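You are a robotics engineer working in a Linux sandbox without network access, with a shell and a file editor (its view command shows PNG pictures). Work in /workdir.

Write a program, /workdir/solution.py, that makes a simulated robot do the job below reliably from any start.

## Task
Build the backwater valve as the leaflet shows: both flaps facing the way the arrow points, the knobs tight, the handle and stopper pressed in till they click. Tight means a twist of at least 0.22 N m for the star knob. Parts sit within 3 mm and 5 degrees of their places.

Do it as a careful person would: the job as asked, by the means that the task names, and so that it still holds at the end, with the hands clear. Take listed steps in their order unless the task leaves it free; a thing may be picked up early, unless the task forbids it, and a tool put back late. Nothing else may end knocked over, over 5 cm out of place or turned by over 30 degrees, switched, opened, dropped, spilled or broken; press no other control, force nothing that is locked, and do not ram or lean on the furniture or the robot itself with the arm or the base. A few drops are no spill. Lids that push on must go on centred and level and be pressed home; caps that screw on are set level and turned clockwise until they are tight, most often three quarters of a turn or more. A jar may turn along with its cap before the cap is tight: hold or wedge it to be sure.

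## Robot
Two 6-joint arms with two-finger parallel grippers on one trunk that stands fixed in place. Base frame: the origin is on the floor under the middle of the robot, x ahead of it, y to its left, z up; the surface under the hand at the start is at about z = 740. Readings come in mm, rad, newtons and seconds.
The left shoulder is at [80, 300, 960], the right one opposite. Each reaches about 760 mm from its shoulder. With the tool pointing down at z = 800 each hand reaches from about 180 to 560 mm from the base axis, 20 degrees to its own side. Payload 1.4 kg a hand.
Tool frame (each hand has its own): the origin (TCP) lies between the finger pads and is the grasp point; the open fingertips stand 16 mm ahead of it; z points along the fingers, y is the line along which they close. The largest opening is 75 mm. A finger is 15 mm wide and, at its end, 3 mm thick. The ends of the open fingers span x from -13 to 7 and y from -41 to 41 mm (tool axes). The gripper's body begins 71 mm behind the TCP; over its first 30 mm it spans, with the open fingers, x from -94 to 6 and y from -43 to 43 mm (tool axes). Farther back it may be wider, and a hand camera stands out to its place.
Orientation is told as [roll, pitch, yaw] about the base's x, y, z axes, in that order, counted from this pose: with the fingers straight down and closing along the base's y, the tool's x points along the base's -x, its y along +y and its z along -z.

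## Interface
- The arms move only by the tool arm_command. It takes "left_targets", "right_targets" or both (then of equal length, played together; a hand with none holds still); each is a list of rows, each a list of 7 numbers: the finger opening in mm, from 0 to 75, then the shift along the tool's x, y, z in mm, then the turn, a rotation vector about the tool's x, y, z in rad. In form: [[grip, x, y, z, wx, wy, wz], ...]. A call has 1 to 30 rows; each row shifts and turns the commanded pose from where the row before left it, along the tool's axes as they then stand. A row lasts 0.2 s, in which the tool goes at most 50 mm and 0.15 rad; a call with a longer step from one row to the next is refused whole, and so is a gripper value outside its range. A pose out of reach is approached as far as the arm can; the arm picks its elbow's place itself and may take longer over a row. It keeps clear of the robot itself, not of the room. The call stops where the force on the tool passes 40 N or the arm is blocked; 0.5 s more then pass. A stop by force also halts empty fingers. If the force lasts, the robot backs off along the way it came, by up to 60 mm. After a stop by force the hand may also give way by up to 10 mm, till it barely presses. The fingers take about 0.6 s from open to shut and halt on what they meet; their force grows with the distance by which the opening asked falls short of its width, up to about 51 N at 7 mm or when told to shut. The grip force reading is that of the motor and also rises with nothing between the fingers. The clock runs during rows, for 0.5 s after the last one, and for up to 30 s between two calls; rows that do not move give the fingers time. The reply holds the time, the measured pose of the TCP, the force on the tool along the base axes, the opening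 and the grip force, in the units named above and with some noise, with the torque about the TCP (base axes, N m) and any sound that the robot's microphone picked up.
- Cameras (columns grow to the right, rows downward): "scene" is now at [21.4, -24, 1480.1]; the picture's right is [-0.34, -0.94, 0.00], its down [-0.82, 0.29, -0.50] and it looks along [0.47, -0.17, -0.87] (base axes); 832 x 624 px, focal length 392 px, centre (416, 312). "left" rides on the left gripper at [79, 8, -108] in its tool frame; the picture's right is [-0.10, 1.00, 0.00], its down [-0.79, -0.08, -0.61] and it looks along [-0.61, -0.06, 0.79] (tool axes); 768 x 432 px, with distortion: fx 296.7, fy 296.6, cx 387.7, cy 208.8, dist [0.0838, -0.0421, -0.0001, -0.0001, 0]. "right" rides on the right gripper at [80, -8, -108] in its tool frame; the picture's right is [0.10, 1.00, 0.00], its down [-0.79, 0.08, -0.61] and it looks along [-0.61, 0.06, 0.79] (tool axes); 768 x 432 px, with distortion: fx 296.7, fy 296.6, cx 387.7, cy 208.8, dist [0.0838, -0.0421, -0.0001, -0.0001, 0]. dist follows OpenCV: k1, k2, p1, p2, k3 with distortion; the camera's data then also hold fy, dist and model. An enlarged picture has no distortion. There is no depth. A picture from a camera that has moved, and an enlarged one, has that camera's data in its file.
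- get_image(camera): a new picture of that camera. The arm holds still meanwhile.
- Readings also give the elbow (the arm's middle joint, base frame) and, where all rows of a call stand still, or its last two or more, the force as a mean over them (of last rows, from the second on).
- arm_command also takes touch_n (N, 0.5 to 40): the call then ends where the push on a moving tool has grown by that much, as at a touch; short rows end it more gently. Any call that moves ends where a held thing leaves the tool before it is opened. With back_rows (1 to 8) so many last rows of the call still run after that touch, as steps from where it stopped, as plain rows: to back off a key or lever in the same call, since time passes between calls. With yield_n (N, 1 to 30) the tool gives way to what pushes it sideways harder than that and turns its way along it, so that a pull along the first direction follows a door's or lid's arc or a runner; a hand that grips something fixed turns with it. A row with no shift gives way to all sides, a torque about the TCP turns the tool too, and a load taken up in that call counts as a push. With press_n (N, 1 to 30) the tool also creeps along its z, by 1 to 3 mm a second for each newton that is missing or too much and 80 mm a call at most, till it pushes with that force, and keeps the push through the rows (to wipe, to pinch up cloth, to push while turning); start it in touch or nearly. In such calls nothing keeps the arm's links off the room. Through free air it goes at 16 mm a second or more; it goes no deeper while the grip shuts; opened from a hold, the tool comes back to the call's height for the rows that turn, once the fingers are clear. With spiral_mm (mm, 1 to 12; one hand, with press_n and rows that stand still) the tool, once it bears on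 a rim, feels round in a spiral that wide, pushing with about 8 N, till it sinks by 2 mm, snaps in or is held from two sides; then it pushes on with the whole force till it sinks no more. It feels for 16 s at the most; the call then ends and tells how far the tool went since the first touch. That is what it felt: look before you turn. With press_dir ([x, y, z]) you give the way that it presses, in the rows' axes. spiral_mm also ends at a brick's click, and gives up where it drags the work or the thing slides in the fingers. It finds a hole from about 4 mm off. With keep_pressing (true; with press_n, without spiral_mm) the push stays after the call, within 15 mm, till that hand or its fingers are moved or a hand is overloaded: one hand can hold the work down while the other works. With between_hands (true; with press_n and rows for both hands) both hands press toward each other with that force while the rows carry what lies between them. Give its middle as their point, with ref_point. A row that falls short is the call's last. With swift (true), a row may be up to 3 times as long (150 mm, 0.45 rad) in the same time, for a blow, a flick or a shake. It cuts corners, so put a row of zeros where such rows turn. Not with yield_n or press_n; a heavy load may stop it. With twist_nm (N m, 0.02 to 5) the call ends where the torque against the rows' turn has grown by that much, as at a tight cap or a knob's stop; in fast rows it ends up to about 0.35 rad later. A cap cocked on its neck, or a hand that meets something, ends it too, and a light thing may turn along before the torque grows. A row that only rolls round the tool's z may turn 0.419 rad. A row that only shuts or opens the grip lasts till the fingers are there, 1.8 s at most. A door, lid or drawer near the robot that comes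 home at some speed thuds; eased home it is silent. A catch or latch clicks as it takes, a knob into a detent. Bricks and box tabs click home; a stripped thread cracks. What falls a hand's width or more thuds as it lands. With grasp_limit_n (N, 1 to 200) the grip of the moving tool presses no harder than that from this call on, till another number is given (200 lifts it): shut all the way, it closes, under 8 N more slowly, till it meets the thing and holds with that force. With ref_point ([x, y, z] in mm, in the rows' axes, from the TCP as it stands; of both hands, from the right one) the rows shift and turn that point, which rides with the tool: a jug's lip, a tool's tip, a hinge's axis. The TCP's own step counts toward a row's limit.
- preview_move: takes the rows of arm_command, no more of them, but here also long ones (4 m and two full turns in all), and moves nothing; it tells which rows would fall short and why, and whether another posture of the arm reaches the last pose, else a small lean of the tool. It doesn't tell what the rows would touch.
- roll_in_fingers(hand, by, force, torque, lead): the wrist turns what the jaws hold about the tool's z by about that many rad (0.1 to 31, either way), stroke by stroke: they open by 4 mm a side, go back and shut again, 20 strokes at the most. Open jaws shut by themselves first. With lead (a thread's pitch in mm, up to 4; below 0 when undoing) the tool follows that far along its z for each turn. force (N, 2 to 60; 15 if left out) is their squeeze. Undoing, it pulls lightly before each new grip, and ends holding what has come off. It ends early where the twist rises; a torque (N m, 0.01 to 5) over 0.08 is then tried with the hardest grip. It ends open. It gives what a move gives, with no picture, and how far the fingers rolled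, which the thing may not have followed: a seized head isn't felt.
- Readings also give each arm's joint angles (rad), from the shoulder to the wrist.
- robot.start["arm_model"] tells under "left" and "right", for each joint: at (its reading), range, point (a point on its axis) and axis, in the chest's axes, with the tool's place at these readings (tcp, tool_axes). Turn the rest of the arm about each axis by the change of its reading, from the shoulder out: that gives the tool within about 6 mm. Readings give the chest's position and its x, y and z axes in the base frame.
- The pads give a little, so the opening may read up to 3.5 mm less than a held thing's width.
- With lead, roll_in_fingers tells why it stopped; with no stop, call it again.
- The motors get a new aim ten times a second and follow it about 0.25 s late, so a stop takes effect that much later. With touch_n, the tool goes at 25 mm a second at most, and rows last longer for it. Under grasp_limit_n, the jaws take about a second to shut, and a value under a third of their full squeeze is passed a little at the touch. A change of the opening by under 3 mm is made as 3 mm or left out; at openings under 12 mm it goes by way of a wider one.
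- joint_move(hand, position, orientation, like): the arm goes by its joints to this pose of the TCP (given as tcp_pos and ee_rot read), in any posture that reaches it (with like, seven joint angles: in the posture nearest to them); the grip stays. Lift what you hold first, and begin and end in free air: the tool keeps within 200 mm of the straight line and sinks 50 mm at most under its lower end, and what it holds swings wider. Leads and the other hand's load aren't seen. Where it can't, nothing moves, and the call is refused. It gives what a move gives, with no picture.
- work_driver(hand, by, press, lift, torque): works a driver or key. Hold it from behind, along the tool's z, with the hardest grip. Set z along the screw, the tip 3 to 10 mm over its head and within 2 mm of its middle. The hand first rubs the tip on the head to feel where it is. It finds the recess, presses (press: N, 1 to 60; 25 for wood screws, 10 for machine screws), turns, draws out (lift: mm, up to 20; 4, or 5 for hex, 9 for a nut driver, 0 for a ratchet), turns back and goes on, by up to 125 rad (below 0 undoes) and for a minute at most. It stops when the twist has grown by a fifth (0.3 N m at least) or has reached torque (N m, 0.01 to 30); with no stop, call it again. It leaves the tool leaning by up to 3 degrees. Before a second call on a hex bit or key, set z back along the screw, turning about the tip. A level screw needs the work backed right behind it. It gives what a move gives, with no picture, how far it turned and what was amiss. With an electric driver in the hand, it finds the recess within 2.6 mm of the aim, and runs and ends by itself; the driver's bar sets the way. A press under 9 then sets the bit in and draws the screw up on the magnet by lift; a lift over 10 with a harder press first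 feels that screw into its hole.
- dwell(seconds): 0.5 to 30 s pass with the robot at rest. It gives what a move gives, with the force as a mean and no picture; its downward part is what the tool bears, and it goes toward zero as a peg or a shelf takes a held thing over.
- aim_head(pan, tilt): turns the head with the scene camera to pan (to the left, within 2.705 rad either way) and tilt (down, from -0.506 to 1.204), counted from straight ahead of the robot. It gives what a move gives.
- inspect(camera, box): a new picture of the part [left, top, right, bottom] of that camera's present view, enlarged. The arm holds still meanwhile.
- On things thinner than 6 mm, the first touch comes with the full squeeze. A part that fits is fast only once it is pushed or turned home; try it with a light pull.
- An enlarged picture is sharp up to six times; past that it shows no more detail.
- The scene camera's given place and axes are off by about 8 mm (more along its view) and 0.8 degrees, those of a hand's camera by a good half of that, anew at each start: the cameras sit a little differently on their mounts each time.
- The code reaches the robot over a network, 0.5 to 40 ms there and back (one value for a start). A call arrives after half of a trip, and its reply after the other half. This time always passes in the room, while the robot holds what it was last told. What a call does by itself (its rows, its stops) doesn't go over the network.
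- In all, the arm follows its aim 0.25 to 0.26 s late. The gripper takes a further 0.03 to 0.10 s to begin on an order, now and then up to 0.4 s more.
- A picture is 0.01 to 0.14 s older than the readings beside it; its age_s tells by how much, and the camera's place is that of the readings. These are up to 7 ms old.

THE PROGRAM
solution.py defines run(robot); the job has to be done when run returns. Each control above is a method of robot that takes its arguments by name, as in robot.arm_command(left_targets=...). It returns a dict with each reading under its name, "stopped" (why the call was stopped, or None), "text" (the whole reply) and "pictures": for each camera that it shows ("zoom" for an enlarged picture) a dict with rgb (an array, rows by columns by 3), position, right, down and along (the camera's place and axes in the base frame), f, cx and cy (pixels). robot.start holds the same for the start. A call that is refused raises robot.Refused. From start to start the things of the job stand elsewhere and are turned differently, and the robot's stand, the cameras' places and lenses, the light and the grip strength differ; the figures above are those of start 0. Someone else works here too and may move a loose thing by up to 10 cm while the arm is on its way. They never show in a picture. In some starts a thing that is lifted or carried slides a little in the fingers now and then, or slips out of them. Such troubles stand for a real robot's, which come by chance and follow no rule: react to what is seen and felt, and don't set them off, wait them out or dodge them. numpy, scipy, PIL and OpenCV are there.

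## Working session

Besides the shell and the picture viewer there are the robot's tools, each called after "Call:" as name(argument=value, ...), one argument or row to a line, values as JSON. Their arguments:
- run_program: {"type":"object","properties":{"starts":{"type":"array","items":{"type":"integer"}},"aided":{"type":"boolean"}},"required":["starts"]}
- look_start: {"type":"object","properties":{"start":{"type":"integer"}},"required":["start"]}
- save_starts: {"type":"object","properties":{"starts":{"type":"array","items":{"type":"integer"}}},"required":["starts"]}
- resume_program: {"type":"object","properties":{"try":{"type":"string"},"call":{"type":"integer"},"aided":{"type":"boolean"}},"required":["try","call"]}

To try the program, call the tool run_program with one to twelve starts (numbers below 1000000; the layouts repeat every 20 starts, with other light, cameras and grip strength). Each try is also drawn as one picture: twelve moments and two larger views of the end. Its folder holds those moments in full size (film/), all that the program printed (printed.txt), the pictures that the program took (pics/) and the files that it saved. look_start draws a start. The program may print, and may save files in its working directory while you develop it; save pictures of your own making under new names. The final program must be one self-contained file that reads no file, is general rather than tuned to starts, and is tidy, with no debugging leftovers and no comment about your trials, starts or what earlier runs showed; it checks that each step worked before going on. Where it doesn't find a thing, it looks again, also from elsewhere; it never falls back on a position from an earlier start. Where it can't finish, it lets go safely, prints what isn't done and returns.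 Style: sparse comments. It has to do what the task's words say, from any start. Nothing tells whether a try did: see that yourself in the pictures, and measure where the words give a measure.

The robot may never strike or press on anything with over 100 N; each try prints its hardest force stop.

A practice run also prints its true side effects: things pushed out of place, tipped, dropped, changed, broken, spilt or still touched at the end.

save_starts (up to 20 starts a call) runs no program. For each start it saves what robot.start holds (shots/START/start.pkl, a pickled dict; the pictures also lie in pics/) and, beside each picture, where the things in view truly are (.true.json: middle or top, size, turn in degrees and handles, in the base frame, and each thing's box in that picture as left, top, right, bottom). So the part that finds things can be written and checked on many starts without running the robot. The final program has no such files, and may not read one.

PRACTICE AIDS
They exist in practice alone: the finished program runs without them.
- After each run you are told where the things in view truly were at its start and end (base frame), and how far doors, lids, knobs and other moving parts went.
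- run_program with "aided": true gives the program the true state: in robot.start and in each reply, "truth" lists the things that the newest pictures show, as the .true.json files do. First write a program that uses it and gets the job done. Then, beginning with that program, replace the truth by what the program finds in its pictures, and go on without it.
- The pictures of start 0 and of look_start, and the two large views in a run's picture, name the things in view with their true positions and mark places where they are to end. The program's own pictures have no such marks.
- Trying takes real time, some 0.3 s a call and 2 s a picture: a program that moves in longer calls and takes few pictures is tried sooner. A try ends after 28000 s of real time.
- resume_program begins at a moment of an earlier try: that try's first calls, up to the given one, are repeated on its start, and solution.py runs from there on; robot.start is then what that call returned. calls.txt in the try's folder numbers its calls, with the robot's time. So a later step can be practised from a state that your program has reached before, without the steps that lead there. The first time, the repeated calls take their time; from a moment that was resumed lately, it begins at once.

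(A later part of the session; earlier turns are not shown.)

```bash
cd /workdir && cat src/geo.py src/vis.py
```

```text
import collections
import copy
import functools
import itertools
import math

import cv2
import numpy as np
from scipy import ndimage
from scipy.spatial import ConvexHull
from scipy.spatial.transform import Rotation

# ---------------------------------------------------------------- geometry (mm, rad)

UP = np.array([0.0, 0.0, 1.0])
DOWN_POSE = np.diag([-1.0, 1.0, -1.0])
rad, deg = math.radians, math.degrees


def vec(*a):
    return np.array(a, float)


def unit(v):
    return v / max(np.linalg.norm(v), 1e-12)


def wrap(a, period=2 * math.pi):
    return (a + period / 2) % period - period / 2


def rot(w):
    return cv2.Rodrigues(np.asarray(w, float).reshape(3, 1))[0]


def rotvec(R):
    return Rotation.from_matrix(np.array(R[:3, :3])).as_rotvec()


def rx(a):
    c, s = math.cos(a), math.sin(a)
    return np.array([[1, 0, 0], [0, c, -s], [0, s, c]])


def ry(a):
    c, s = math.cos(a), math.sin(a)
    return np.array([[c, 0, s], [0, 1, 0], [-s, 0, c]])


def rz(a):
    c, s = math.cos(a), math.sin(a)
    return np.array([[c, -s, 0], [s, c, 0], [0, 0, 1]])


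def pose(p=(0, 0, 0), R=None):
    T = np.eye(4)
    T[:3, 3] = p
    if R is not None:
        T[:3, :3] = R
    return T


def inv(T):
    return pose(-T[:3, :3].T @ T[:3, 3], T[:3, :3].T)


def apply(T, P):
    return np.asarray(P, float) @ T[:3, :3].T + T[:3, 3]


def shifted(T, d):
    T = T.copy()
    T[..., :3, 3] += d
    return T


def turned(T, R, about):
    return pose(about + R @ (T[:3, 3] - about), R @ T[:3, :3])


def twisted(T, x, centre):
    return shifted(turned(T, rot(x[3:]), centre), x[:3])


def twist_between(A, B, centre):
    """The x with which twisted(A, x, centre) is B."""
    D = B @ inv(A)
    return np.r_[apply(D, centre) - centre, rotvec(D)]


def yaw_of(T):
    return math.atan2(T[1, 0], T[0, 0])


def tilt_of(T):
    return math.acos(min(1.0, max(-1.0, T[2, 2])))


def gap(A, B):
    return np.linalg.norm(A[:3, 3] - B[:3, 3]), np.linalg.norm(rotvec(A[:3, :3].T @ B[:3, :3]))


def blend(A, B, s):
    return pose(A[:3, 3] + s * (B[:3, 3] - A[:3, 3]), A[:3, :3] @ rot(s * rotvec(A[:3, :3].T @ B[:3, :3])))


def tool_axes(yaw, lean=0.0, side=0.0):
    """Fingers down, leaning forward by lean and to the left by side, then turned by yaw."""
    return rz(yaw) @ ry(-lean) @ rx(side) @ DOWN_POSE


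# ---------------------------------------------------------------- arm kinematics

UPPER, FORE, WRIST, FORE_BEND = 264.0, 252.25, 74.0, 0.2402
WRIST_IN_TOOL = vec(-44.0, 0.0, -166.3)


class Kinematics:
    """Joints: heading, shoulder, elbow, wrist pitch, wrist yaw (0 straight), roll; signs as on the right arm."""

    def __init__(self, start, hand):
        model = start["arm_model"][hand]
        points = np.array(model["point"])
        self.base = vec(points[0, 0], points[0, 1], points[1, 2] + start["chest position"][2])
        self.offset = float(np.linalg.norm(points[1, :2] - points[0, :2]))
        self.sign = 1.0 if hand == "right" else -1.0
        limits = np.array(model["range"])
        ends = np.array([self.from_reading(limits[:, k]) for k in (0, 1)])
        self.low, self.high = ends.min(0), ends.max(0)
        self.low[2] = FORE_BEND

    def from_reading(self, a):
        s = self.sign
        return vec(s * a[0], a[1], a[3], a[4], s * (a[5] - math.pi / 2), s * a[6])

    def margin(self, q):
        return np.minimum(q - self.low, self.high - q).min(-1)

    def chain(self, q):
        """Shoulder, elbow, wrist pitch and wrist points, and the tool's pose."""
        H = rz(q[0])
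        pts = [self.base + H[:, 0] * self.offset]
        for length, a in ((UPPER, q[1]), (FORE, q[1] + q[2] - FORE_BEND), (WRIST, q[1] + q[2] + q[3])):
            pts.append(pts[-1] + H @ vec(math.sin(a), 0, math.cos(a)) * length)
        R = H @ ry(q[1] + q[2] + q[3]) @ rx(q[4]) @ rz(q[5])
        return np.array(pts), pose(pts[-1] - R @ WRIST_IN_TOOL, R)

    def forward(self, q):
        return self.chain(q)[1]

    def solve(self, T):
        """Joints for tool poses, and how far (rad) they stay from their limits; below 0 when out of reach."""
        R = T[..., :3, :3]
        x, y, z = np.moveaxis(T[..., :3, 3] + R @ WRIST_IN_TOOL - self.base, -1, 0)
        heading = np.arctan2(y, x)
        c, s = np.cos(heading), np.sin(heading)
        across = c[..., None] * R[..., 1, :] - s[..., None] * R[..., 0, :]
        pitch = np.arctan2(c * R[..., 0, 2] + s * R[..., 1, 2], R[..., 2, 2]) % (2 * math.pi)
        r, z = np.hypot(x, y) - self.offset - WRIST * np.sin(pitch), z - WRIST * np.cos(pitch)
        d = np.hypot(r, z)
        bend = np.arccos(np.clip((d * d - UPPER ** 2 - FORE ** 2) / (2 * UPPER * FORE), -1, 1))
        shoulder = np.arctan2(r, z) - np.arctan2(FORE * np.sin(bend), UPPER + FORE * np.cos(bend))
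        q = np.stack([heading, shoulder, bend + FORE_BEND, wrap(pitch - shoulder - bend - FORE_BEND),
                      -np.arcsin(np.clip(across[..., 2], -1, 1)), np.arctan2(across[..., 0], across[..., 1])], -1)
        return q, np.where(d > UPPER + FORE, (UPPER + FORE - d) / 100, self.margin(q))

    def load(self, q):
        """Rough torques (N m) that the arm's own weight puts on its joints."""
        pts, T = self.chain(q)
        at = np.array([*(pts[:-1] + pts[1:]) / 2, pts[3], apply(T, (-40, 0, -100))])
        weight = vec(13.7, 9.8, 4.4, 3.9, 6.9) / 1000
        carried, moment = np.cumsum(weight[::-1])[::-1], np.cumsum((at * weight[:, None])[::-1], 0)[::-1]
        arm = moment - pts[[0, 1, 2, 3, 3]] * carried[:, None]
        across = vec(-math.sin(q[0]), math.cos(q[0]), 0)
        axes = np.array([across, across, across, T[:3, :3] @ rz(-q[5])[:, 0], T[:3, 2]])
        return np.r_[0.0, axes[:, 1] * arm[:, 0] - axes[:, 0] * arm[:, 1]]


# ---------------------------------------------------------------- shapes

class Shape:
    """A thing as convex solids (for sight lines and clearance) and the edges that a camera can see on it."""

    def __init__(self):
        self.solids, self.corners, self.lines, self.tubes = [], [], [], []

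    def hull(self, points, frame=None):
        p = np.asarray(points, float) if frame is None else apply(frame, points)
        self.solids.append(np.unique(ConvexHull(p).equations.round(6), axis=0))
        self.corners.append(p)
        return self

    def solid(self, outline, z0, z1, frame=None):
        return self.hull([(x, y, z) for x, y in outline for z in (z0, z1)], frame)

    def path(self, points, frame=None, closed=False):
        p = np.asarray(points, float) if frame is None else apply(frame, points)
        self.lines += list(zip(p, np.roll(p, -1, 0)))[:len(p) - (not closed)]
        return self

    def loop(self, outline, z, frame=None):
        return self.path(np.c_[outline, np.full(len(outline), z)], frame, True)

    def box(self, x0, x1, y0, y1, z0, z1, edges=True):
        o = rectangle(x0, x1, y0, y1)
        if edges:
            self.loop(o, z0).loop(o, z1)
            for x, y in o:
                self.path([(x, y, z0), (x, y, z1)])
        return self.solid(o, z0, z1)

    def ring(self, x, y, r, z, frame=None):
        return self.loop(circle(x, y, r * 1.002, 40), z, frame)

    def drum(self, x, y, r, z0, z1, frame=None, rings=(0, 1), sides=True):
        for k in rings:
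            self.ring(x, y, r, (z0, z1)[k], frame)
        if sides:
            ends = np.array([(x, y, z0), (x, y, z1)], float)
            self.tubes.append((*(ends if frame is None else apply(frame, ends)), r))
        return self.solid(circle(x, y, r, 12), z0, z1, frame)

    def add(self, other, T=np.eye(4), edges=True):
        self.solids += [s @ inv(T) for s in other.solids]
        self.corners += [apply(T, p) for p in other.corners]
        if edges:
            self.lines += [(apply(T, a), apply(T, b)) for a, b in other.lines]
            self.tubes += [(apply(T, a), apply(T, b), r) for a, b, r in other.tubes]
        return self

    def planes(self):
        return np.concatenate(self.solids), np.cumsum([0] + [len(s) for s in self.solids[:-1]])

    def cloud(self):
        """Points about a centimetre apart all over the surface."""
        points = list(self.corners)
        for p in self.corners:
            for tri in p[ConvexHull(p).simplices]:
                n = int(np.linalg.norm(tri - np.roll(tri, 1, 0), axis=1).max() / 6) + 1
                points.append(np.array([(i, j, n - i - j) for i in range(n + 1) for j in range(n + 1 - i)]) @ tri / n)
        points, corners = np.concatenate(points), sum(map(len, self.corners))
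        points = points[np.union1d(np.unique(np.floor(points / 12), axis=0, return_index=True)[1], range(corners))]
        return points[self.distance(points) > -1]

    def bounds(self):
        p = np.concatenate(self.corners)
        return p.min(0), p.max(0)

    def distance(self, P):
        planes, first = self.planes
        return np.maximum.reduceat(P @ planes[:, :3].T + planes[:, 3], first, axis=1).min(1)

    def clearance(self, P, radius=0.0, within=60.0):
        low, high = self.bounds
        near = np.maximum(low - P, P - high).max(1) < within + radius
        return min(within, (self.distance(P[near]) - (radius * np.ones(len(P)))[near]).min()) if near.any() else within

    def hides(self, P, eye, grow=-0.4):
        hidden = np.zeros(len(P), bool)
        if not self.solids:
            return hidden
        low, high = self.bounds
        rays = P - eye
        near = (np.linalg.norm(np.cross(rays, (low + high) / 2 - eye), axis=1)
                < (np.linalg.norm(high - low) / 2 + 8) * np.linalg.norm(rays, axis=1))
        if near.any():
            planes, first = self.planes
            a = P[near] @ planes[:, :3].T + (planes[:, 3] - grow)
            slope = planes[:, :3] @ eye + (planes[:, 3] - grow) - a
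            slope[np.abs(slope) < 1e-9] = 1e-9
            t = -a / slope
            enter = np.maximum.reduceat(np.where(slope < 0, t, 0.0), first, axis=1)
            leave = np.minimum.reduceat(np.where(slope > 0, t, 1.0), first, axis=1)
            hidden[near] = (np.maximum(enter, 0) < np.minimum(leave, 1)).any(1)
        return hidden

    def segments(self, eye):
        lines = list(self.lines)
        for a, b, r in self.tubes:
            axis = unit(b - a)
            v = eye - a - axis * ((eye - a) @ axis)
            c = r / np.linalg.norm(v)
            if c < 1:
                for s in (-1, 1):
                    o = r * (c * unit(v) + s * math.sqrt(1 - c * c) * np.cross(axis, unit(v)))
                    lines.append((a + o, b + o))
        return np.array(lines)

    def samples(self, eye, step):
        """Points and directions along the edges seen from eye, step apart in angle."""
        L = self.segments(eye)
        D = L[:, 1] - L[:, 0]
        ray = L.mean(1) - eye
        total = np.r_[0, np.cumsum(np.linalg.norm(np.cross(D, ray), axis=1) / (ray * ray).sum(1) + 1e-9)]
        at = np.arange(step / 2, total[-1], max(step, total[-1] / 2500))
        k = np.searchsorted(total, at) - 1
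        P = L[k, 0] + D[k] * ((at - total[k]) / (total[k + 1] - total[k]))[:, None]
        seen = ~self.hides(P, eye)
        return P[seen], (D / np.linalg.norm(D, axis=1)[:, None])[k][seen]


def rectangle(x0, x1, y0, y1):
    return np.array([(x0, y0), (x1, y0), (x1, y1), (x0, y1)], float)


def circle(x, y, r, n):
    a = np.arange(n) * 2 * math.pi / n
    return np.c_[x + r * np.cos(a), y + r * np.sin(a)]


# ---------------------------------------------------------------- pictures and edge fitting

def camera_pose(picture):
    u, _, vt = np.linalg.svd(np.c_[picture["right"], picture["down"], picture["along"]])
    return pose(picture["position"], u @ vt)


def colour_masks(rgb):
    """The parts' colours, told against the wood of the bench."""
    c, wood = np.log(cv2.GaussianBlur(rgb.astype(np.float32), (0, 0), 0.8) + 12), vec(0.18, 0.34, 5.4)
    tint = np.stack([c[..., 0] - c[..., 1], c[..., 1] - c[..., 2], c.max(2)], -1)
    near = (np.abs(tint - wood) < (0.13, 0.17, 0.3)).all(2)
    redder, yellower, lighter = np.moveaxis(tint - (np.median(tint[near], 0) if near.mean() > 0.02 else wood), 2, 0)
    wood = (np.abs(redder) < 0.12) & (np.abs(yellower) < 0.15) & (lighter > -0.45)
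    return {"wood": wood, "other": ~wood,
            "dark": (redder < 0.25) & (lighter < -0.55) & (yellower < np.clip(-0.4 - 0.55 * lighter, -0.1, 0.3)),
            "red": (redder > 0.4) & (yellower < 0.45 * redder - 0.22) & (lighter > -1.1),
            "orange": (redder > 0.12) & (yellower > -0.25) & (yellower < redder + 0.3) & ((lighter > -0.35) | (redder > 0.45)),
            "yellow": (yellower > np.maximum(0.3, 2 * redder + 0.2)) & (lighter > -0.8),
            "white": (yellower < -0.13) & (redder < 0.02) & (lighter > -0.4)}


def patches(mask, opening=3):
    """The pixels of each connected patch."""
    labels = ndimage.label(cv2.morphologyEx(mask.astype(np.uint8), cv2.MORPH_OPEN, np.ones((opening, opening))))[0]
    return [(np.argwhere(labels[box] == k + 1) + [s.start for s in box])[:, ::-1] for k, box in enumerate(ndimage.find_objects(labels))]


class View:
    """A picture without distortion, the camera's pose, and what stands in the way."""

    def __init__(self, picture, T=None):
        self.T = camera_pose(picture) if T is None else T
        self.f, self.c = float(picture["f"]), vec(picture["cx"], picture["cy"]) - 0.5
        self.rgb = np.ascontiguousarray(picture["rgb"])
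        self.size = vec(*self.rgb.shape[1::-1])
        if picture.get("dist") is not None:
            K = np.array([[self.f, 0, self.c[0]], [0, picture["fy"], self.c[1]], [0, 0, 1]])
            self.rgb = cv2.undistort(self.rgb, K, np.array(picture["dist"], float), None, K * [[1], [1], [1]])
            self.free = cv2.undistort(np.full(self.rgb.shape[:2], 255, np.uint8), K, np.array(picture["dist"], float)) > 250
        else:
            self.free = np.ones(self.rgb.shape[:2], bool)
        tone = np.log(cv2.GaussianBlur(self.rgb.astype(np.float32), (0, 0), 0.8) + 25.0)
        self.tone = (tone @ np.array([[0.5, 0.9, 0.5], [0.5, -0.9, 0.5], [0.3, 0, -1.0]])).astype(np.float32)
        self.blocks, self.maps = {}, {}

    def without(self, *names):
        view = copy.copy(self)
        view.blocks = {name: block for name, block in self.blocks.items() if name not in names}
        return view

    def project(self, P):
        Q = apply(inv(self.T), P)
        return self.c + self.f * Q[..., :2] / np.maximum(Q[..., 2:], 1e-3)

    def ray(self, uv):
        uv = np.asarray(uv, float)
        return np.concatenate([(uv - self.c) / self.f, np.ones(uv.shape[:-1] + (1,))], -1) @ self.T[:3, :3].T

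    def on_plane(self, uv, z):
        d = self.ray(uv)
        return self.T[:3, 3] + d * (z - self.T[2, 3]) / d[..., 2:]

    def inside(self, uv, border=3):
        return ((uv > border) & (uv < self.size - 1 - border)).all(-1)

    def sees(self, P):
        uv = self.project(P)
        ok = self.inside(uv) & (apply(inv(self.T), P)[:, 2] > 15)
        ok[ok] = self.free[uv[ok, 1].astype(int), uv[ok, 0].astype(int)]
        for shape, T, grow in self.blocks.values():
            ok[ok] = ~shape.hides(apply(inv(T), P[ok]), apply(inv(T), self.T[:3, 3]), grow)
        return ok

    def edges_of(self, shape, T, spacing=5.0):
        P, D = shape.samples(apply(inv(T), self.T[:3, 3]), spacing / self.f)
        W = apply(T, P)
        ok = self.sees(W)
        P, W, D = P[ok], W[ok], D[ok] @ T[:3, :3].T
        uv = self.project(W)
        along = self.project(W + 0.1 * D) - uv
        along /= np.linalg.norm(along, axis=1)[:, None] + 1e-12
        return P, uv, along[:, ::-1] * (1, -1)

    def pixels(self, point, mm):
        return mm * self.f / np.linalg.norm(point - self.T[:3, 3])

    def doubt(self, W):
        """Variance (px) to give each edge point for the errors that neighbouring points share."""
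        return len(W) / 30 * (0.1 + self.pixels(W.mean(0), 0.15) ** 2)

    def information(self, shape, T, centre):
        """What this view would tell about the shape's pose."""
        P, _, normal = self.edges_of(shape, T, 4.0)
        if len(P) < 12:
            return np.zeros((6, 6))
        J = jacobian(self, apply(T, P), normal, centre)
        return J.T @ J / (1 + self.doubt(apply(T, P)))

    def pick(self, image, uv):
        m = uv.astype(np.float32)
        return cv2.remap(image, m[..., 0], m[..., 1], cv2.INTER_LINEAR, borderMode=cv2.BORDER_REPLICATE)

    def nearness(self, radius):
        """For eight directions, at half size: how strong an edge of that direction lies within about radius pixels."""
        if 0 not in self.maps:
            gx, gy = (cv2.Sobel(self.tone, cv2.CV_32F, k, 1 - k, ksize=3) / 4 for k in (1, 0))
            c, s = (cv2.GaussianBlur(m.sum(2), (0, 0), 1.2) for m in (gx * gx - gy * gy, 2 * gx * gy))
            size, angle = strength(1.2 * np.sqrt(np.hypot(c, s))), np.arctan2(s, c) / 2
            self.maps[0] = [cv2.dilate(size * (np.abs(wrap(angle - k * math.pi / 8, math.pi)) < 0.3), np.ones((2, 2)), anchor=(0, 0))[::2, ::2]
                            for k in range(8)]
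        if radius not in self.maps:
            disc = cv2.getStructuringElement(cv2.MORPH_ELLIPSE, (radius // 3 * 2 + 1,) * 2)
            maps = [cv2.GaussianBlur(cv2.dilate(m, disc), (0, 0), radius / 4) for m in self.maps[0]]
            self.maps[radius] = np.array([m - 0.7 * cv2.GaussianBlur(m, (0, 0), 2 * radius) for m in maps])
        return self.maps[radius]

    def colour(self, name):
        if name not in self.maps:
            self.maps.update(colour_masks(self.rgb))
        return self.maps[name]

    def share(self, shape, T, colour):
        """How much of the shape is in sight, and how much of that has this colour."""
        W = apply(T, shape.cloud)
        seen = self.sees(W)
        u, v = self.project(W[seen]).round().astype(int).T
        return seen.mean(), cv2.dilate(self.colour(colour).astype(np.uint8), np.ones((5, 5)))[v, u].sum() / max(len(u), 1)

    def floor(self, z):
        """Where every fourth pixel meets this level, and whether nothing known hides that point."""
        uv = np.stack(np.meshgrid(*(np.arange(1.5, n, 4) for n in self.size)), -1)
        W, seen = self.on_plane(uv, z), self.ray(uv)[..., 2] < -0.05
        seen[seen] = self.sees(W[seen])
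        return W, seen

    def whole(self, mask):
        return cv2.resize(mask.astype(np.uint8), None, fx=4, fy=4, interpolation=cv2.INTER_NEAREST)[:int(self.size[1]), :int(self.size[0])] > 0

    def contrast(self, uv, normal, reach):
        """Colour change across each edge point, at whole pixel offsets from -reach to reach."""
        line = uv[:, None] + normal[:, None] * np.arange(-reach - 1, reach + 2)[None, :, None]
        side = (normal[:, ::-1] * (1, -1))[:, None]
        tone = sum(self.pick(self.tone, line + side * s) for s in (-1.5, 0, 1.5)) / 3
        return np.linalg.norm(tone[:, 2:] - tone[:, :-2], axis=2)


def strength(g):
    return g * g / (g * g + 0.1 ** 2)


def jacobian(view, W, normal, centre):
    R = view.T[:3, :3]
    Q = (W - view.T[:3, 3]) @ R
    g = (np.c_[normal, -(normal * Q[:, :2]).sum(1) / Q[:, 2]] * (view.f / Q[:, 2:])) @ R.T
    return np.c_[g, np.cross(W - centre, g)]


class Fit:
    def __init__(self, T, support=0.0, count=0, info=np.zeros((6, 6)), centre=np.zeros(3)):
        self.T, self.support, self.count, self.info, self.centre = T, support, count, info, centre

    def spread(self):
        """Covariance (mm, rad) of the pose about its centre."""
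        return np.linalg.inv(self.info + np.diag([1e-4] * 3 + [1.0] * 3))


def stiffness(sizes, R=np.eye(3)):
    """The information matrix for errors of these sizes along and about the axes R; a matrix stays as it is."""
    A, sizes = np.kron(np.eye(2), R), np.asarray(sizes, float)
    return sizes if sizes.ndim == 2 else A @ np.diag(1 / sizes ** 2) @ A.T


def fit_edges(shape, T, views, loose, reach=12, centre=None, prior=None, spacing=5.0):
    """Moves the shape till its edges lie on those in the views; loose is how far it may be off from the prior."""
    centre = T[:3, 3].copy() if centre is None else centre
    prior = T if prior is None else prior
    stiff, anchor = stiffness(loose), apply(inv(T), centre)
    for width in [r for r in (40, 28, 18, 12, 8, 5, 3) if r <= reach] + [3]:
        found = []
        for view in views:
            P, uv, normal = view.edges_of(shape, T, spacing)
            if len(P):
                g = view.contrast(uv, normal, width + 1)
                a, b, c = g[:, :-2], g[:, 1:-1], g[:, 2:]
                score = np.where((b >= a) & (b > c), strength(b) * np.sqrt(b / (g.max(1, keepdims=True) + 1e-6)), 0)
                at = np.arange(-width, width + 1) + np.clip(0.5 * (a - c) / np.minimum(a - 2 * b + c, -1e-6), -0.5, 0.5)
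                found.append((view, P, normal, (uv * normal).sum(1)[:, None] + at, score))
        if sum(len(f[1]) for f in found) < 12:
            return Fit(T)
        for sigma in width * vec(0.7, 0.5, 0.35, 0.25):
            centre = apply(T, anchor)
            info, pull, good = np.zeros((6, 6)), np.zeros(6), []
            for view, P, normal, at, score in found:
                W = apply(T, P)
                off = at - (view.project(W) * normal).sum(1)[:, None]
                like = score * np.exp(-0.5 * (off / sigma) ** 2)
                w = like / (like.sum(1, keepdims=True) + 0.1) / (4 * sigma * sigma + view.doubt(W))
                J = jacobian(view, W, normal, centre)
                info += J.T @ (J * w.sum(1)[:, None])
                pull += J.T @ (w * off).sum(1)
                good.append((score * np.exp(-0.5 * (off / 1.5) ** 2)).max(1))
            T = twisted(T, np.linalg.solve(info + stiff, pull + stiff @ twist_between(T, prior, centre)), centre)
    good = np.concatenate(good)
    return Fit(T, float(good.mean()), len(good), info, centre)


def edge_score(maps, u, v, normal):
    direction = np.round(np.arctan2(normal[:, 1], normal[:, 0]) * 8 / math.pi).astype(int) % 8
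    u, v = (np.clip(c / 2 + 0.25, 0, n - 1).astype(int) for c, n in ((u, maps.shape[2]), (v, maps.shape[1])))
    return maps[direction, v, u].mean(-1)


def likely_poses(shape, T, view, stiff, centre, keep):
    """Twists of the shape, within what stiff allows, that bring its edges near those in the picture."""
    P, uv, normal = view.edges_of(shape, T, 5.0)
    if len(P) < 12:
        return []
    pick, rng = np.linspace(0, len(P) - 1, min(len(P), 160)).astype(int), np.random.default_rng(0)
    W, uv, normal = apply(T, P[pick]), uv[pick], normal[pick]
    Ju, Jv, J = (jacobian(view, W, n, centre) for n in (np.tile((1.0, 0), (len(W), 1)), np.tile((0, 1.0), (len(W), 1)), normal))
    metric, spread = J.T @ J / len(J), np.linalg.inv(stiff)
    sizes = np.sqrt(np.abs(np.linalg.eigvals(spread @ metric)))
    radius = next((r for r in (2, 3, 4, 6, 8, 12) if np.prod(np.maximum(2.5 * sizes / r, 1)) < 500), 16)

    def scores(x):
        return edge_score(view.nearness(radius), uv[:, 0] + x @ Ju.T, uv[:, 1] + x @ Jv.T, normal) - 0.004 * ((x @ stiff) * x).sum(-1)

    def distinct(x, count):
        x, chosen = x[np.argsort(-scores(x))[:400]], []
        while len(x) and len(chosen) < count:
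            chosen.append(x[0])
            x = x[(((x - x[0]) @ metric) * (x - x[0])).sum(1) > 1.5 * radius ** 2]
        return np.array(chosen)

    x = distinct(np.r_[np.zeros((1, 6)), 1.25 * rng.normal(size=(5000, 6)) @ np.linalg.cholesky(spread).T], 16)
    for radius in [r for r in (16, 12, 8, 6, 4, 3, 3, 2) if r <= radius]:
        near = x[:, None] + rng.normal(size=(len(x), 100, 6)) @ np.linalg.cholesky(np.linalg.inv(2 * stiff + 4 * metric / radius ** 2)).T
        near[:, 0] = x
        x = near[np.arange(len(x)), scores(near).argmax(1)]
    return distinct(x, keep)


def find_edges(shape, T, views, loose, centre=None, keep=3, spacing=5.0):
    """The best of the fits that begin at the likely poses in the first view."""
    centre, stiff = apply(T, sum(shape.bounds) / 2) if centre is None else centre, stiffness(loose)
    fits = [fit_edges(shape, twisted(T, x, centre), views, stiff, 8, centre + x[:3], T, spacing)
            for x in likely_poses(shape, T, views[0], stiff, centre, keep)]

    def merit(fit):
        x = twist_between(T, fit.T, centre)
        return fit.support - 0.004 * x @ stiff @ x

    return max(fits, key=merit, default=Fit(T, centre=centre))


def sweep(shape, rests, view, seen, centre, radius, keep=5):
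    """Tries a shape's rests at all turns and places within the radius, against the pixels seen; returns the best fits."""
    size, scale = np.linalg.norm((shape.bounds[1] - shape.bounds[0])[:2]) / 2, view.pixels(centre, 1.0)
    reach = next((r for r in (2, 3, 4, 6, 8, 12) if 11 * r > max(radius, 0.8 * size) * scale), 16)
    step, bare = reach / scale, view.without(*view.blocks)
    grid = vec(*itertools.product(range(-30, 31), range(-30, 31), [0])) * step
    grid, maps, found = grid[np.linalg.norm(grid, axis=1) <= radius + step / 2], view.nearness(reach) * seen[::2, ::2], []
    facing = math.atan2(*(centre - view.T[:3, 3])[1::-1]) - math.pi / 2
    for rest, period in rests:
        for yaw in np.linspace(-period / 2, period / 2, int(period * size / step / 1.2) + 1, endpoint=False):
            T = pose(centre * (1, 1, 0), rz(facing + yaw)) @ rest
            P, _, normal = bare.edges_of(shape, T, 3.0)
            if len(P) > 11:
                some = np.linspace(0, len(P) - 1, min(len(P), 120)).astype(int)
                score = edge_score(maps, *np.moveaxis(view.project(apply(T, P[some]) + grid[:, None]), 2, 0), normal[some])
                found.append((score.max(), shifted(T, grid[score.argmax()])))
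    chosen, corners, middle = [], np.concatenate(shape.corners), sum(shape.bounds) / 2
    for _, T in sorted(found, key=lambda f: -f[0]):
        if len(chosen) < keep and all(np.abs(apply(T, corners) - apply(other, corners)).max() > 2.5 * step for other in chosen):
            chosen.append(T)
    fits = [fit_edges(shape, T, [view], [10, 10, 2, 0.01, 0.01, 0.1], min(12, 2 * reach), apply(T, middle), spacing=3) for T in chosen]
    return sorted(fits, key=lambda fit: -fit.support)
```

```bash
cd /workdir && cat src/parts.py src/hand.py src/sur.py
```

```text
# ---------------------------------------------------------------- the parts

TABLE, FLANGE = 740.0, 890.0
STUDS = [(-97.0, 77.0), (97.0, 77.0), (-97.0, -77.0), (97.0, -77.0)]
STUD_TOP, FLOOR, SLOTS = 20.0, -130.0, (-45.0, 25.0)
TEST, LOCK, BOSS_TOP, BAR = -64.0, 58.0, 20.0, -3.0
FIFTH, LOBE_AT, LOBE = 2 * math.pi / 5, 14.15, 5.5
ALONG_X = pose(R=ry(math.pi / 2))


def frame_boxes(shape, inner, outer, z0, z1):
    (a, b), (c, d) = inner, outer
    for box in ((-c, c, b, d), (-c, c, -d, -b), (-c, -a, -d, d), (a, c, -d, d)):
        shape.box(*box, z0, z1, False)
    return shape


def flow_marks():
    """What tells the body's ends apart: the arrow on each side and the slots."""
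    s = Shape()
    arrow = ((-40, -92), (-40, -105), (12, -105), (12, -115), (43, -98.5), (12, -82), (12, -92))
    for side in (-1, 1):
        s.path([(x, side * 68.2, z) for x, z in arrow], closed=True)
        for slot, x in itertools.product(SLOTS, (-8.2, -3.3, 3.3, 8.2)):
            s.path([(slot + x, side * 55, FLOOR), (slot + x, side * 55, -20)])
    return frame_boxes(frame_boxes(s, (80, 63), (112, 92), -7.5, 0), (80, 63), (85, 68), -140, -1)


def body_shape():
    """Origin in the middle of the flange's top, x along the flow."""
    s = frame_boxes(frame_boxes(Shape(), (80, 63), (112, 92), -7.5, 0), (80, 63), (85, 68), -140, -1)
    rim = rectangle(-111.85, 111.85, -91.85, 91.85)
    s.loop(rim, 0).loop(rim, -7.4).loop(rectangle(-80, 80, -63, 63), 0)
    s.box(-149, 149, -79, 79, -150, -140, False).loop(rectangle(-149, 149, -79, 79), -149.5)
    for x, y in STUDS:
        s.drum(x, y, 3.9, 0, 18.5, rings=()).ring(x, y, 3, 19.6)
    for x, y in rectangle(-85.2, 85.2, -68, 68):
        s.path([(x, y, -140), (x, y, -8)])
    return s.drum(76, 0, 55, 85, 165, ALONG_X, (1,)).drum(76, 0, 64, -165, -85, ALONG_X, (), False)


def lid_shape():
    s = Shape().box(-111.8, 111.8, -91.8, 91.8, 0.3, 8).box(BAR - 6.6, BAR + 6.6, -43.8, 43.8, 8, 35)
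    for x, y in STUDS:
        s.ring(x, y, 4.75, 8)
    s.drum(TEST, 0, 17.7, 8, BOSS_TOP - 0.4).ring(TEST, 0, 12.1, BOSS_TOP - 0.4)
    return s.drum(LOCK, 0, 11.6, 8, BOSS_TOP - 0.4).ring(LOCK, 0, 5.7, BOSS_TOP - 0.4)


def lid_marks():
    """What tells the lid's ends apart."""
    s = lid_shape()
    s.lines = [(a, b) for a, b in s.lines if a[2] > 19 and b[2] > 19 and a[2] < 21]
    return s


def gasket_shape():
    s = frame_boxes(Shape(), (82, 64), (110, 90), 0, 3)
    for z in (0, 3):
        s.loop(rectangle(-110, 110, -90, 90), z).loop(rectangle(-82, 82, -64, 64), z)
    for x, y in STUDS:
        s.ring(x, y, 4.55, 3)
    return s


def gate_shape():
    """Origin in the middle of the lower edge, x to the flap's side."""
    plate = [(0, -59.2), (0, 59.2), (-3, 62.2), (-116.7, 62.2), (-116.7, -62.2), (-3, -62.2)]
    s = Shape().loop(plate, -3, ALONG_X).loop(plate, 3, ALONG_X).solid(plate, -3, 3, ALONG_X).ring(-56, 0, 44, -3, ALONG_X)
    s.box(-6.3, 6.3, -21.7, 21.7, 111.4, 130.3).box(3, 11.5, -15.8, 15.8, 99.6, 108.9, False)
    s.loop(rectangle(-108.9, -99.6, -15.8, 15.8), 11.5, ALONG_X)
    return s.drum(-58, 0, 48.5, 3, 6.6, ALONG_X, (1,), False).drum(-58, 0, 19.8, 6.6, 9.6, ALONG_X, (1,), False)


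def knob_shape():
    """A lobe lies along x."""
    a = np.arange(60) * math.pi / 30
    star = (16.8 + 2.45 * np.cos(5 * a))[:, None] * np.c_[np.cos(a), np.sin(a)]
    s = Shape().loop(star * 1.005, 25.1).loop(star * 0.99, 12.35).drum(0, 0, 8.85, 0, 12.35, rings=(0,))
    for k in range(5):
        s.solid(np.r_[[(0, 0)], star[np.arange(-6, 7, 2) + 12 * k] * 0.98], 12.5, 24.9)
        s.drum(LOBE_AT, 0, LOBE, 13.4, 24.1, pose(R=rz(k * FIFTH)), ())
    return s


def handle_shape():
    """Origin at the end of the shaft, the bar along x."""
    return Shape().drum(0, 0, 5.4, 0, 31, rings=(0,)).drum(0, 0, 11, 31, 39).box(-26.7, 26.7, -7.4, 7.4, 40.2, 56.7)


def stopper_shape():
    s = Shape().drum(0, 0, 11.9, 0, 11.5, rings=(0,)).drum(0, 0, 17.5, 11.5, 14.1)
    return s.drum(0, 0, 12.9, 14.1, 30.5, rings=(1,)).ring(0, 0, 11.4, 32)


def rack_shape():
    s = Shape().box(-60, 60, -70, 70, 0, 10)
    for x, dx, y in itertools.product((-35, 35), (-9, 9), (-61.5, 61.5)):
        s.box(x + dx - 5, x + dx + 5, y - 8.5, y + 8.5, 10, 45, False)
    return s


def leaflet_shape():
    board = [(-210, -96, 0), (210, -96, 0), (210, 38, 265), (-210, 38, 265)]
    return Shape().path(board, closed=True).hull(board + [(-210, 97, 0), (210, 97, 0)])


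BODY, FLOW_MARKS, LID, LID_MARKS, GASKET = body_shape(), flow_marks(), lid_shape(), lid_marks(), gasket_shape()
GATE, KNOB, HANDLE, STOPPER, RACK = gate_shape(), knob_shape(), handle_shape(), stopper_shape(), rack_shape()
LEAFLET, BLOCK = leaflet_shape(), Shape().box(-35, 35, -35, 35, 0, 34).ring(0, 0, 7, 34)
REST = Shape().box(-65, -55, -88, 88, 0, 16, False).box(55, 65, -88, 88, 0, 16, False).box(-55, 55, -10, 10, 0, 16, False)

# A rest is a way of lying on the bench, with the turn after which it looks the same; marks tell like ends apart.
Sort = collections.namedtuple("Sort", "shape colour area rests marks")


def rest(shape, period, R=np.eye(3), level=TABLE):
    middle, lowest = R @ sum(shape.bounds) / 2, (np.concatenate(shape.corners) @ R[2]).min()
    return pose((-middle[0], -middle[1], level - lowest), R), rad(period)


def tipped(shape, *tilts):
    return [rest(shape, 360, ry(-rad(tilt))) for tilt in tilts]


GATE_SORT = Sort(GATE, "other", 14000, [rest(GATE, 360, level=TABLE + 10)] + tipped(GATE, 88, -93), GATE)
KNOB_SORT = Sort(KNOB, "dark", 1100, [rest(KNOB, 72), rest(KNOB, 72, rx(math.pi))] + tipped(KNOB, 59, 90), None)
KNOBS = [f"knob {k + 1}" for k in range(4)]
BODY_SORT = Sort(BODY, "orange", 60000, [(pose((0, 0, FLANGE)), 2 * math.pi)], FLOW_MARKS)
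SORTS = {
    "leaflet": Sort(LEAFLET, "white", 90000, [rest(LEAFLET, 140)], None),
    "lid": Sort(LID, "orange", 36000, [rest(LID, 360)], LID_MARKS),
    "gasket": Sort(GASKET, "dark", 17000, [rest(GASKET, 180, level=TABLE + 16), rest(GASKET, 180)], None),
    "steel gate": GATE_SORT,
    "black gate": GATE_SORT,
    **{name: KNOB_SORT for name in KNOBS},
    "handle": Sort(HANDLE, "red", 1200, [rest(HANDLE, 360, rx(rad(98))), rest(HANDLE, 180), rest(HANDLE, 180, rx(math.pi))], None),
    "stopper": Sort(STOPPER, "yellow", 1000, [rest(STOPPER, 0), rest(STOPPER, 0, rx(math.pi))] + tipped(STOPPER, 64, 106), None),
    "block": Sort(BLOCK, "other", 500, [rest(BLOCK, 90)], None),
}


# ---------------------------------------------------------------- the hands

FINGER_LEVELS = [(16, -5, 2.8), (13, -9, 3.2), (-17, -30, 6.3), (-34, -41, 13.2), (-46, -50, 19), (-52, -60, 25), (-62, -92, 27)]
OPEN = 75.0
TIPS = vec(0, 0, 12)
CAMERA_SIDE = {"left": 8.0, "right": -8.0}


@functools.lru_cache(None)
def hand_shape(hand, opening):
    """In tool axes; with no hand named, without the camera."""
    s = Shape()
    for side in (-1, 1):
        for levels in (FINGER_LEVELS[:3], FINGER_LEVELS[2:5], FINGER_LEVELS[4:]):
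            s.hull([(x, side * (opening / 2 + y), z) for z, back, thick in levels for x in (back, 6.5) for y in (0, thick)])
    wide = max(opening / 2 + 27, 45)
    s.box(-94, 10, -wide, wide, -80, -60, False).box(-96, 18, -48, 48, -100, -80, False)
    s.solid(circle(-44, 0, 36, 10), -205, -100)
    if hand:
        y = CAMERA_SIDE[hand]
        s.hull([(x, y + d, z + e) for x, z in ((-15, -135), (88, -121)) for d in (-7, 7) for e in (-7, 7)])
        s.hull(list(itertools.product((-13, 13), repeat=3)), pose((89, y, -120), ry(-0.657)))
    z = np.arange(16.0, -18, -3)
    back, thick = (np.interp(-z, [-level[0] for level in FINGER_LEVELS], [level[k] for level in FINGER_LEVELS]) for k in (1, 2))
    rim = np.r_[np.c_[back, thick, z], np.c_[0 * z + 6.5, thick, z], [(x, 2.8, 16) for x in (-2, 1, 4)]]
    s.cloud = np.concatenate([s.cloud] + [(rim * (1, k, 1) + (0, opening / 2, 0)) * (1, side, 1) for k in (0, 1) for side in (-1, 1)])
    return s


def finger_outline():
    """The open fingers' edges as the hand's own camera sees them."""
    s, half = Shape(), OPEN / 2
    for side in (-1, 1):
        inner = [(4.2, 15.5), (-7.5, 14), (-12.8, 8), (-19.5, 0), (-25.2, -10), (-31.8, -20), (-40.6, -34)]
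        outer = [(3.9, 3.1, 15), (5.4, 3.3, 8), (5.9, 4.4, 0), (5.9, 6.1, -10), (7.9, 6.2, -17), (7.9, 10, -26), (7.9, 14.9, -38)]
        s.path([(x, side * half, z) for x, z in inner]).path([(x, side * (half + y), z) for x, y, z in outer])
        for _ in range(8):
            s.path([(4.2, side * (half + 0.6), 16), (4.2, side * (half + 2), 16)])
    s.corners.append(np.reshape(s.lines, (-1, 3)))
    return s


def link_balls(joints):
    """Balls (centre, radius) that cover the forearm and wrist."""
    return np.r_[np.c_[np.linspace(joints[1], joints[2], 7), np.full(7, 50)],
                 np.c_[np.linspace(joints[2], joints[3], 3), np.full(3, 42)]]


def link_shape(joints):
    s = Shape()
    for a, b, r in zip(joints, joints[1:], (58, 55, 45)):
        s.hull([p + r * unit(vec(*d)) for p in (a, b) for d in itertools.product((-1, 0, 1), repeat=3) if sum(map(abs, d)) in (1, 3)])
    return s


# ---------------------------------------------------------------- finding things

NEEDED = [name for name in SORTS if name not in ("leaflet", "block")]


def padded(view, mm):
    """The view with what stands in its way made larger."""
    view = copy.copy(view)
    view.blocks = {name: (shape, T, grow + mm) for name, (shape, T, grow) in view.blocks.items()}
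    return view


def right_way_round(sort, fit, view):
    """The fit, or the same turned end for end, whichever shows the sort's marks better."""
    if sort.marks is None:
        return fit
    other = fit_edges(sort.shape, fit.T @ pose(R=rz(math.pi)), [view], [4, 4, 2, 0.01, 0.01, 0.03], 5, spacing=3)
    return max((fit, other), key=lambda f: f.support + fit_edges(sort.marks, f.T, [view], [1, 1, 1, 0.005, 0.005, 0.01], 3, spacing=3).support)


def brightness(thing, view):
    W = apply(thing.T, thing.shape.cloud)
    u, v = view.project(W[view.without(thing.name).sees(W)]).astype(int).T
    return np.median(view.rgb[v, u].max(1)) if len(u) else 128


class Bench(Cell):
    def __init__(self, robot):
        super().__init__(robot)
        self.body = self.top = self.unseen = None

    def missing(self, names=SORTS):
        return [name for name in names if name not in self.things]

    def margin(self, P):
        """How far points lie inside the bench's edge."""
        if self.top is None:
            return np.full(np.shape(P)[:-1], np.inf)
        T, half = self.top
        return (half - np.abs(apply(inv(T), P)[..., :2])).min(-1)

    def guesses(self, sort, view):
        """Fits of the sort to the patches of its colour that nothing known explains, the best first."""
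        seen = view.whole(padded(view, 3).floor(TABLE)[1])
        level, size = apply(sort.rests[0][0], sum(sort.shape.bounds) / 2)[2], np.ptp(sort.shape.bounds, axis=0).max() / 2
        fits = []
        for pixels in patches(view.colour(sort.colour) & seen & view.whole(self.margin(view.floor(level)[0]) > 15)):
            W = view.on_plane(pixels, level)
            centre, extent = (W.min(0) + W.max(0)) / 2, np.ptp(W, axis=0).max() / 2
            if 0.15 < len(pixels) / view.pixels(centre, 1.0) ** 2 / sort.area < 6 and np.linalg.norm(centre[:2]) < 1300:
                fits += sweep(sort.shape, sort.rests, view, seen, centre, min(abs(extent - size) + 0.5 * size + 5, 220), 4)[:1]
        return sorted((fit for fit in fits if fit.support > 0.3), key=lambda fit: -fit.support)

    def confirm(self, name, sort, camera, guess):
        """Takes a close look at a guess; returns the thing if it is there."""
        thing = Thing(name, sort.shape, guess.T)
        view = camera.look(thing.corners(), 25)
        fits = sweep(sort.shape, sort.rests, view, view.whole(view.floor(TABLE)[1]), thing.middle(), 10)
        fits.append(fit_edges(sort.shape, guess.T, [view], [10, 10, 2, 0.01, 0.01, 0.1], 12, thing.middle(), spacing=3))
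        fit = right_way_round(sort, max(fits, key=lambda f: f.support), view)
        in_sight, coloured = view.share(sort.shape, fit.T, sort.colour)
        thing.T, thing.tone = fit.T, brightness(thing, view)
        clash = any(other.shape.clearance(apply(inv(other.T) @ fit.T, sort.shape.cloud)) < -3 for other in self.things.values() if other.name in SORTS)
        if fit.support > 0.5 and fit.count > 40 and in_sight > 0.3 and (coloured > 0.5 or sort.colour == "other") and not clash:
            return thing

    def review(self, view, names):
        """Forgets the things that should show in this view and don't."""
        for thing in [self.things[name] for name in names if name in self.things]:
            rest = view.without(thing.name)
            if padded(rest, 3).share(thing.shape, thing.T, "other")[0] > 0.6:
                fit = find_edges(thing.shape, thing.T, [rest], [4, 4, 1, 0.005, 0.005, 0.04], spacing=3)
                colour = SORTS[thing.name].colour
                if fit.support < 0.35 or colour != "other" and rest.share(thing.shape, fit.T, colour)[1] < 0.45:
                    del self.things[thing.name]

    def scan(self, camera, doubted=()):
        """Looks for whatever is missing with this camera, from where it is."""
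        view, barren = camera.look(), []
        self.review(view, doubted)
        for name in self.missing():
            view.blocks, sort = self.blocks(camera.name), SORTS[name]
            for guess in [] if any(sort is s for s in barren) else self.guesses(sort, view)[:3]:
                thing = self.confirm(name, sort, camera, guess)
                if thing:
                    self.things[name] = thing
                    break
            else:
                barren.append(sort)
        self.add_stands()
        view.blocks = self.blocks(camera.name)
        self.unseen = self.unseen[~padded(view, 12).sees(self.unseen) | ~view.inside(view.project(self.unseen), 20)]
        for thing in self.things.values():
            self.unseen = self.unseen[thing.shape.distance(apply(inv(thing.T), self.unseen)) > 15]

    def add_stands(self):
        """The rack and the gasket's rest are known by what stands in them."""
        def stands(name, level):
            return name in self.things and abs(self.things[name].T[2, 3] - TABLE - level) < 5 and tilt_of(self.things[name].T) < 0.1

        gates = [self.things[name] for name in ("steel gate", "black gate") if stands(name, 10)]
        if len(gates) == 2:
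            self.things["rack"] = Thing("rack", RACK, pose((*(gates[0].T + gates[1].T)[:2, 3] / 2, TABLE), rz(yaw_of(gates[0].T))))
        if stands("gasket", 16):
            self.things["rest"] = Thing("rest", REST, shifted(self.things["gasket"].T, -16 * UP))

    def forget_views(self):
        T, half = self.top
        cells = apply(T, [(x, y, 12) for x, y in itertools.product(*(np.arange(25 - h, h - 20, 25) for h in half))])
        self.unseen = cells[np.min([np.linalg.norm((cells - arm.kin.base)[:, :2], axis=1) for arm in self.arms], 0) < 780]

    def uncover(self):
        """Swings an arm, high up, out of the head's way to what it has not seen; tells whether that was worth it."""
        def gain(arm, q):
            view = self.head.sight()
            view.blocks.update(arm.blocks(q))
            return padded(view, 12).sees(self.unseen).sum()

        options = [(arm, arm.folded(outward, forward)) for arm in self.arms for outward in (-0.1, 0.4, 0.9, 1.4, 1.9) for forward in (0, 0.7)]
        arm, q = max(options, key=lambda option: gain(*option))
        if gain(arm, q) < 8:
            return False
        arm.travel(q, 50)
        self.scan(self.head)
        return True

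    def peer(self):
        """Looks with a hand's camera where no camera has seen the bench yet; tells whether there was such a view."""
        options = []
        for target in self.rng.permutation(self.unseen)[:10]:
            for arm in (arm for arm in self.arms if not arm.held):
                for q in itertools.islice(self.viewpoints(arm, target, (260, 420), (0.6, 1), self.obstacles(arm), 55, 600), 4):
                    view = arm.sight(arm.place(q) @ arm.mount)
                    view.blocks[arm.name] = (arm.shape(camera=False), arm.place(q), 1.5)
                    near = np.linalg.norm(self.unseen - view.T[:3, 3], axis=1) < 520
                    options.append(((padded(view, 12).sees(self.unseen) & view.inside(view.project(self.unseen), 30) & near).sum(), arm, q))
        gain, arm, q = max(options, key=lambda option: option[0], default=(0, None, None))
        if gain:
            arm.travel(q, 50)
            self.scan(arm)
        return gain > 0

    def search(self, names, by_hand=True):
        for look, tries in ((self.uncover, 3), (self.peer, 8 * by_hand)):
            for _ in range(tries):
                if not self.missing(names) or not look():
                    break
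        self.park()

    def park(self):
        for arm in self.arms:
            arm.retire()

    # ---- the first looks

    def stow(self):
        for arm in self.arms:
            T = arm.place()
            tilt = rot(0.3 * np.cross(unit((T[:3, 3] - arm.kin.base) * (1, 1, 0)), UP))
            arm.glide(shifted(turned(T, tilt, T[:3, 3]), 130 * UP), 120)
            arm.travel(arm.folded(-arm.q[0] * arm.kin.sign))
            arm.retire()

    def find_body(self):
        """Finds the bolted body, and corrects the head's camera so that the body is level at its height."""
        pan, tilt = self.head.home
        for outward, (more_pan, more_tilt) in itertools.product((1.2, 1.9, 0.2), ((0, 0), (0.6, -0.1), (-0.6, -0.1))):
            for arm in self.arms:
                if abs(arm.q[0] - arm.folded(outward)[0]) > 0.1:
                    arm.travel(arm.folded(outward))
            self.head.turn(pan + more_pan, tilt + more_tilt)
            wide = self.head.look()
            for guess in self.guesses(BODY_SORT, wide)[:2]:
                view = self.head.look(apply(guess.T, np.concatenate(BODY.corners)), 25)
                fit = right_way_round(BODY_SORT, find_edges(BODY, guess.T, [view], [8, 8, 10, 0.015, 0.015, 0.03]), view)
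                fit = fit_edges(BODY, fit.T, [view], [30, 30, 30, 0.03, 0.03, 0.1], 8, spacing=3)
                if fit.support > 0.55 and fit.count > 200:
                    level = turned(np.eye(4), rot(np.cross(fit.T[:3, 2], UP)), view.T[:3, 3])
                    level[2, 3] += FLANGE - (level @ fit.T)[2, 3]
                    self.head.fix, wide.T = inv(self.head.given) @ level @ view.T, level @ wide.T
                    self.body = self.things["body"] = Thing("body", BODY, pose((level @ fit.T)[:3, 3], rz(yaw_of(level @ fit.T))))
                    return self.measure_bench(wide)
        raise Trouble("the valve body was not found")

    def measure_bench(self, view):
        pieces = [view.on_plane(pixels, TABLE)[:, :2] for pixels in patches(view.colour("wood") & view.whole(view.floor(TABLE)[1]), 7)]
        pieces = [P for P in pieces if len(P) > 300 and np.linalg.norm(P - self.body.T[:2, 3], axis=1).min() < 520]
        if not pieces:
            raise Trouble("the bench was not made out")
        middle, size, turn = cv2.minAreaRect(np.concatenate(pieces).astype(np.float32))
        self.top = pose((*middle, TABLE), rz(rad(turn))), vec(*size) / 2

    def survey(self):
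        self.stow()
        self.find_body()
        self.forget_views()
        self.scan(self.head)
        self.search(SORTS, by_hand=False)
        for arm in self.arms:
            self.calibrate(arm)
            arm.retire()
        self.search(SORTS)
        if self.missing(NEEDED):
            raise Trouble("not found: " + ", ".join(self.missing(NEEDED)))
        steel, black = self.things["steel gate"], self.things["black gate"]
        if steel.tone < black.tone:
            steel.T, black.T = black.T, steel.T

    # ---- getting the arms right

    def viewpoints(self, arm, target, distances, slopes, obstacles, room=55.0, tries=4000):
        """Postures from which the hand's camera looks down on the target, at these distances (mm) and slopes."""
        heading = math.atan2(*(target - arm.kin.base)[1::-1])
        for u in self.rng.uniform(-1, 1, (tries, 6)):
            R = tool_axes(heading + 1.7 * u[0], 0.45 + 0.9 * u[1], u[2])
            ray = unit(arm.mount[:3, :3] @ vec(0.45 * u[3], -0.34 + 0.12 * u[4], 1))
            if slopes[0] < -(R @ ray)[2] < slopes[1]:
                q, margin = arm.joints_for(pose(target - R @ (arm.mount[:3, 3] + ray * np.interp(u[5], (-1, 1), distances)), R))
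                if margin > 0.12 and arm.room(q, obstacles) > room:
                    yield q

    def body_views(self, arm, count):
        """Postures, as different as can be, from which the hand's camera sees the body."""
        found = list(itertools.islice(self.viewpoints(arm, apply(self.body.T, (0, 0, -30)), (270, 410), (0.45, 1), self.obstacles(arm)), 80))
        chosen = [min(found, key=lambda q: abs(q[4]) + abs(q[5]))] if found else []
        while len(chosen) < min(count, len(found)):
            chosen.append(max(found, key=lambda q: min(np.linalg.norm((q - c) * vec(1, 1.5, 1.5, 1, 1, 0.6)) for c in chosen)))
        tour = chosen[:1]
        for _ in chosen[1:]:
            tour.append(min((q for q in chosen if not any(q is t for t in tour)), key=lambda q: np.abs(q - tour[-1]).max()))
        return tour

    def sight_body(self, arm, view, doubt):
        """Corrects the arm's errors by how the body shows in its view."""
        view, T = view.without("body"), self.body.T
        loose = doubt * vec(1, 1, 1, 0.004, 0.004, 0.004)
        fit = find_edges(BODY, T, [view], loose, arm.place()[:3, 3], 5)
        if fit.support > 0.4 and fit.count > 100:
            fit = fit_edges(BODY, fit.T, [view], 3 * loose, 5, arm.place()[:3, 3], spacing=4)
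            arm.learn(T, fit)

    def sight_fingers(self, arm, view):
        """Corrects the camera's place on the hand by how the open fingers show; tells whether they did."""
        view = view.without(*view.blocks)
        view.T = arm.mount
        fit = find_edges(finger_outline(), np.eye(4), [view], [4, 4, 4, 0.002, 0.002, 0.002], spacing=3)
        if fit.support > 0.7:
            arm.mount = arm.mount_prior = shifted(arm.mount, TIPS - apply(fit.T, TIPS))
            arm.mount_sizes[:3] = 0.5
        return fit.support > 0.7

    def calibrate(self, arm):
        fingers = False
        for q in self.body_views(arm, 8):
            arm.travel(q, 50)
            fingers = fingers or self.sight_fingers(arm, arm.look(apply(arm.place(), finger_outline().corners[0]), 6))
            known = len(arm.sightings)
            view = arm.look(self.body.corners(), 40 if known < 2 else 10)
            self.sight_body(arm, view, 12 if known < 1 else 7 if known < 3 else 4)
        if len(arm.sightings) < 4:
            raise Trouble(f"the {arm.name} hand's camera does not make out the body")
```

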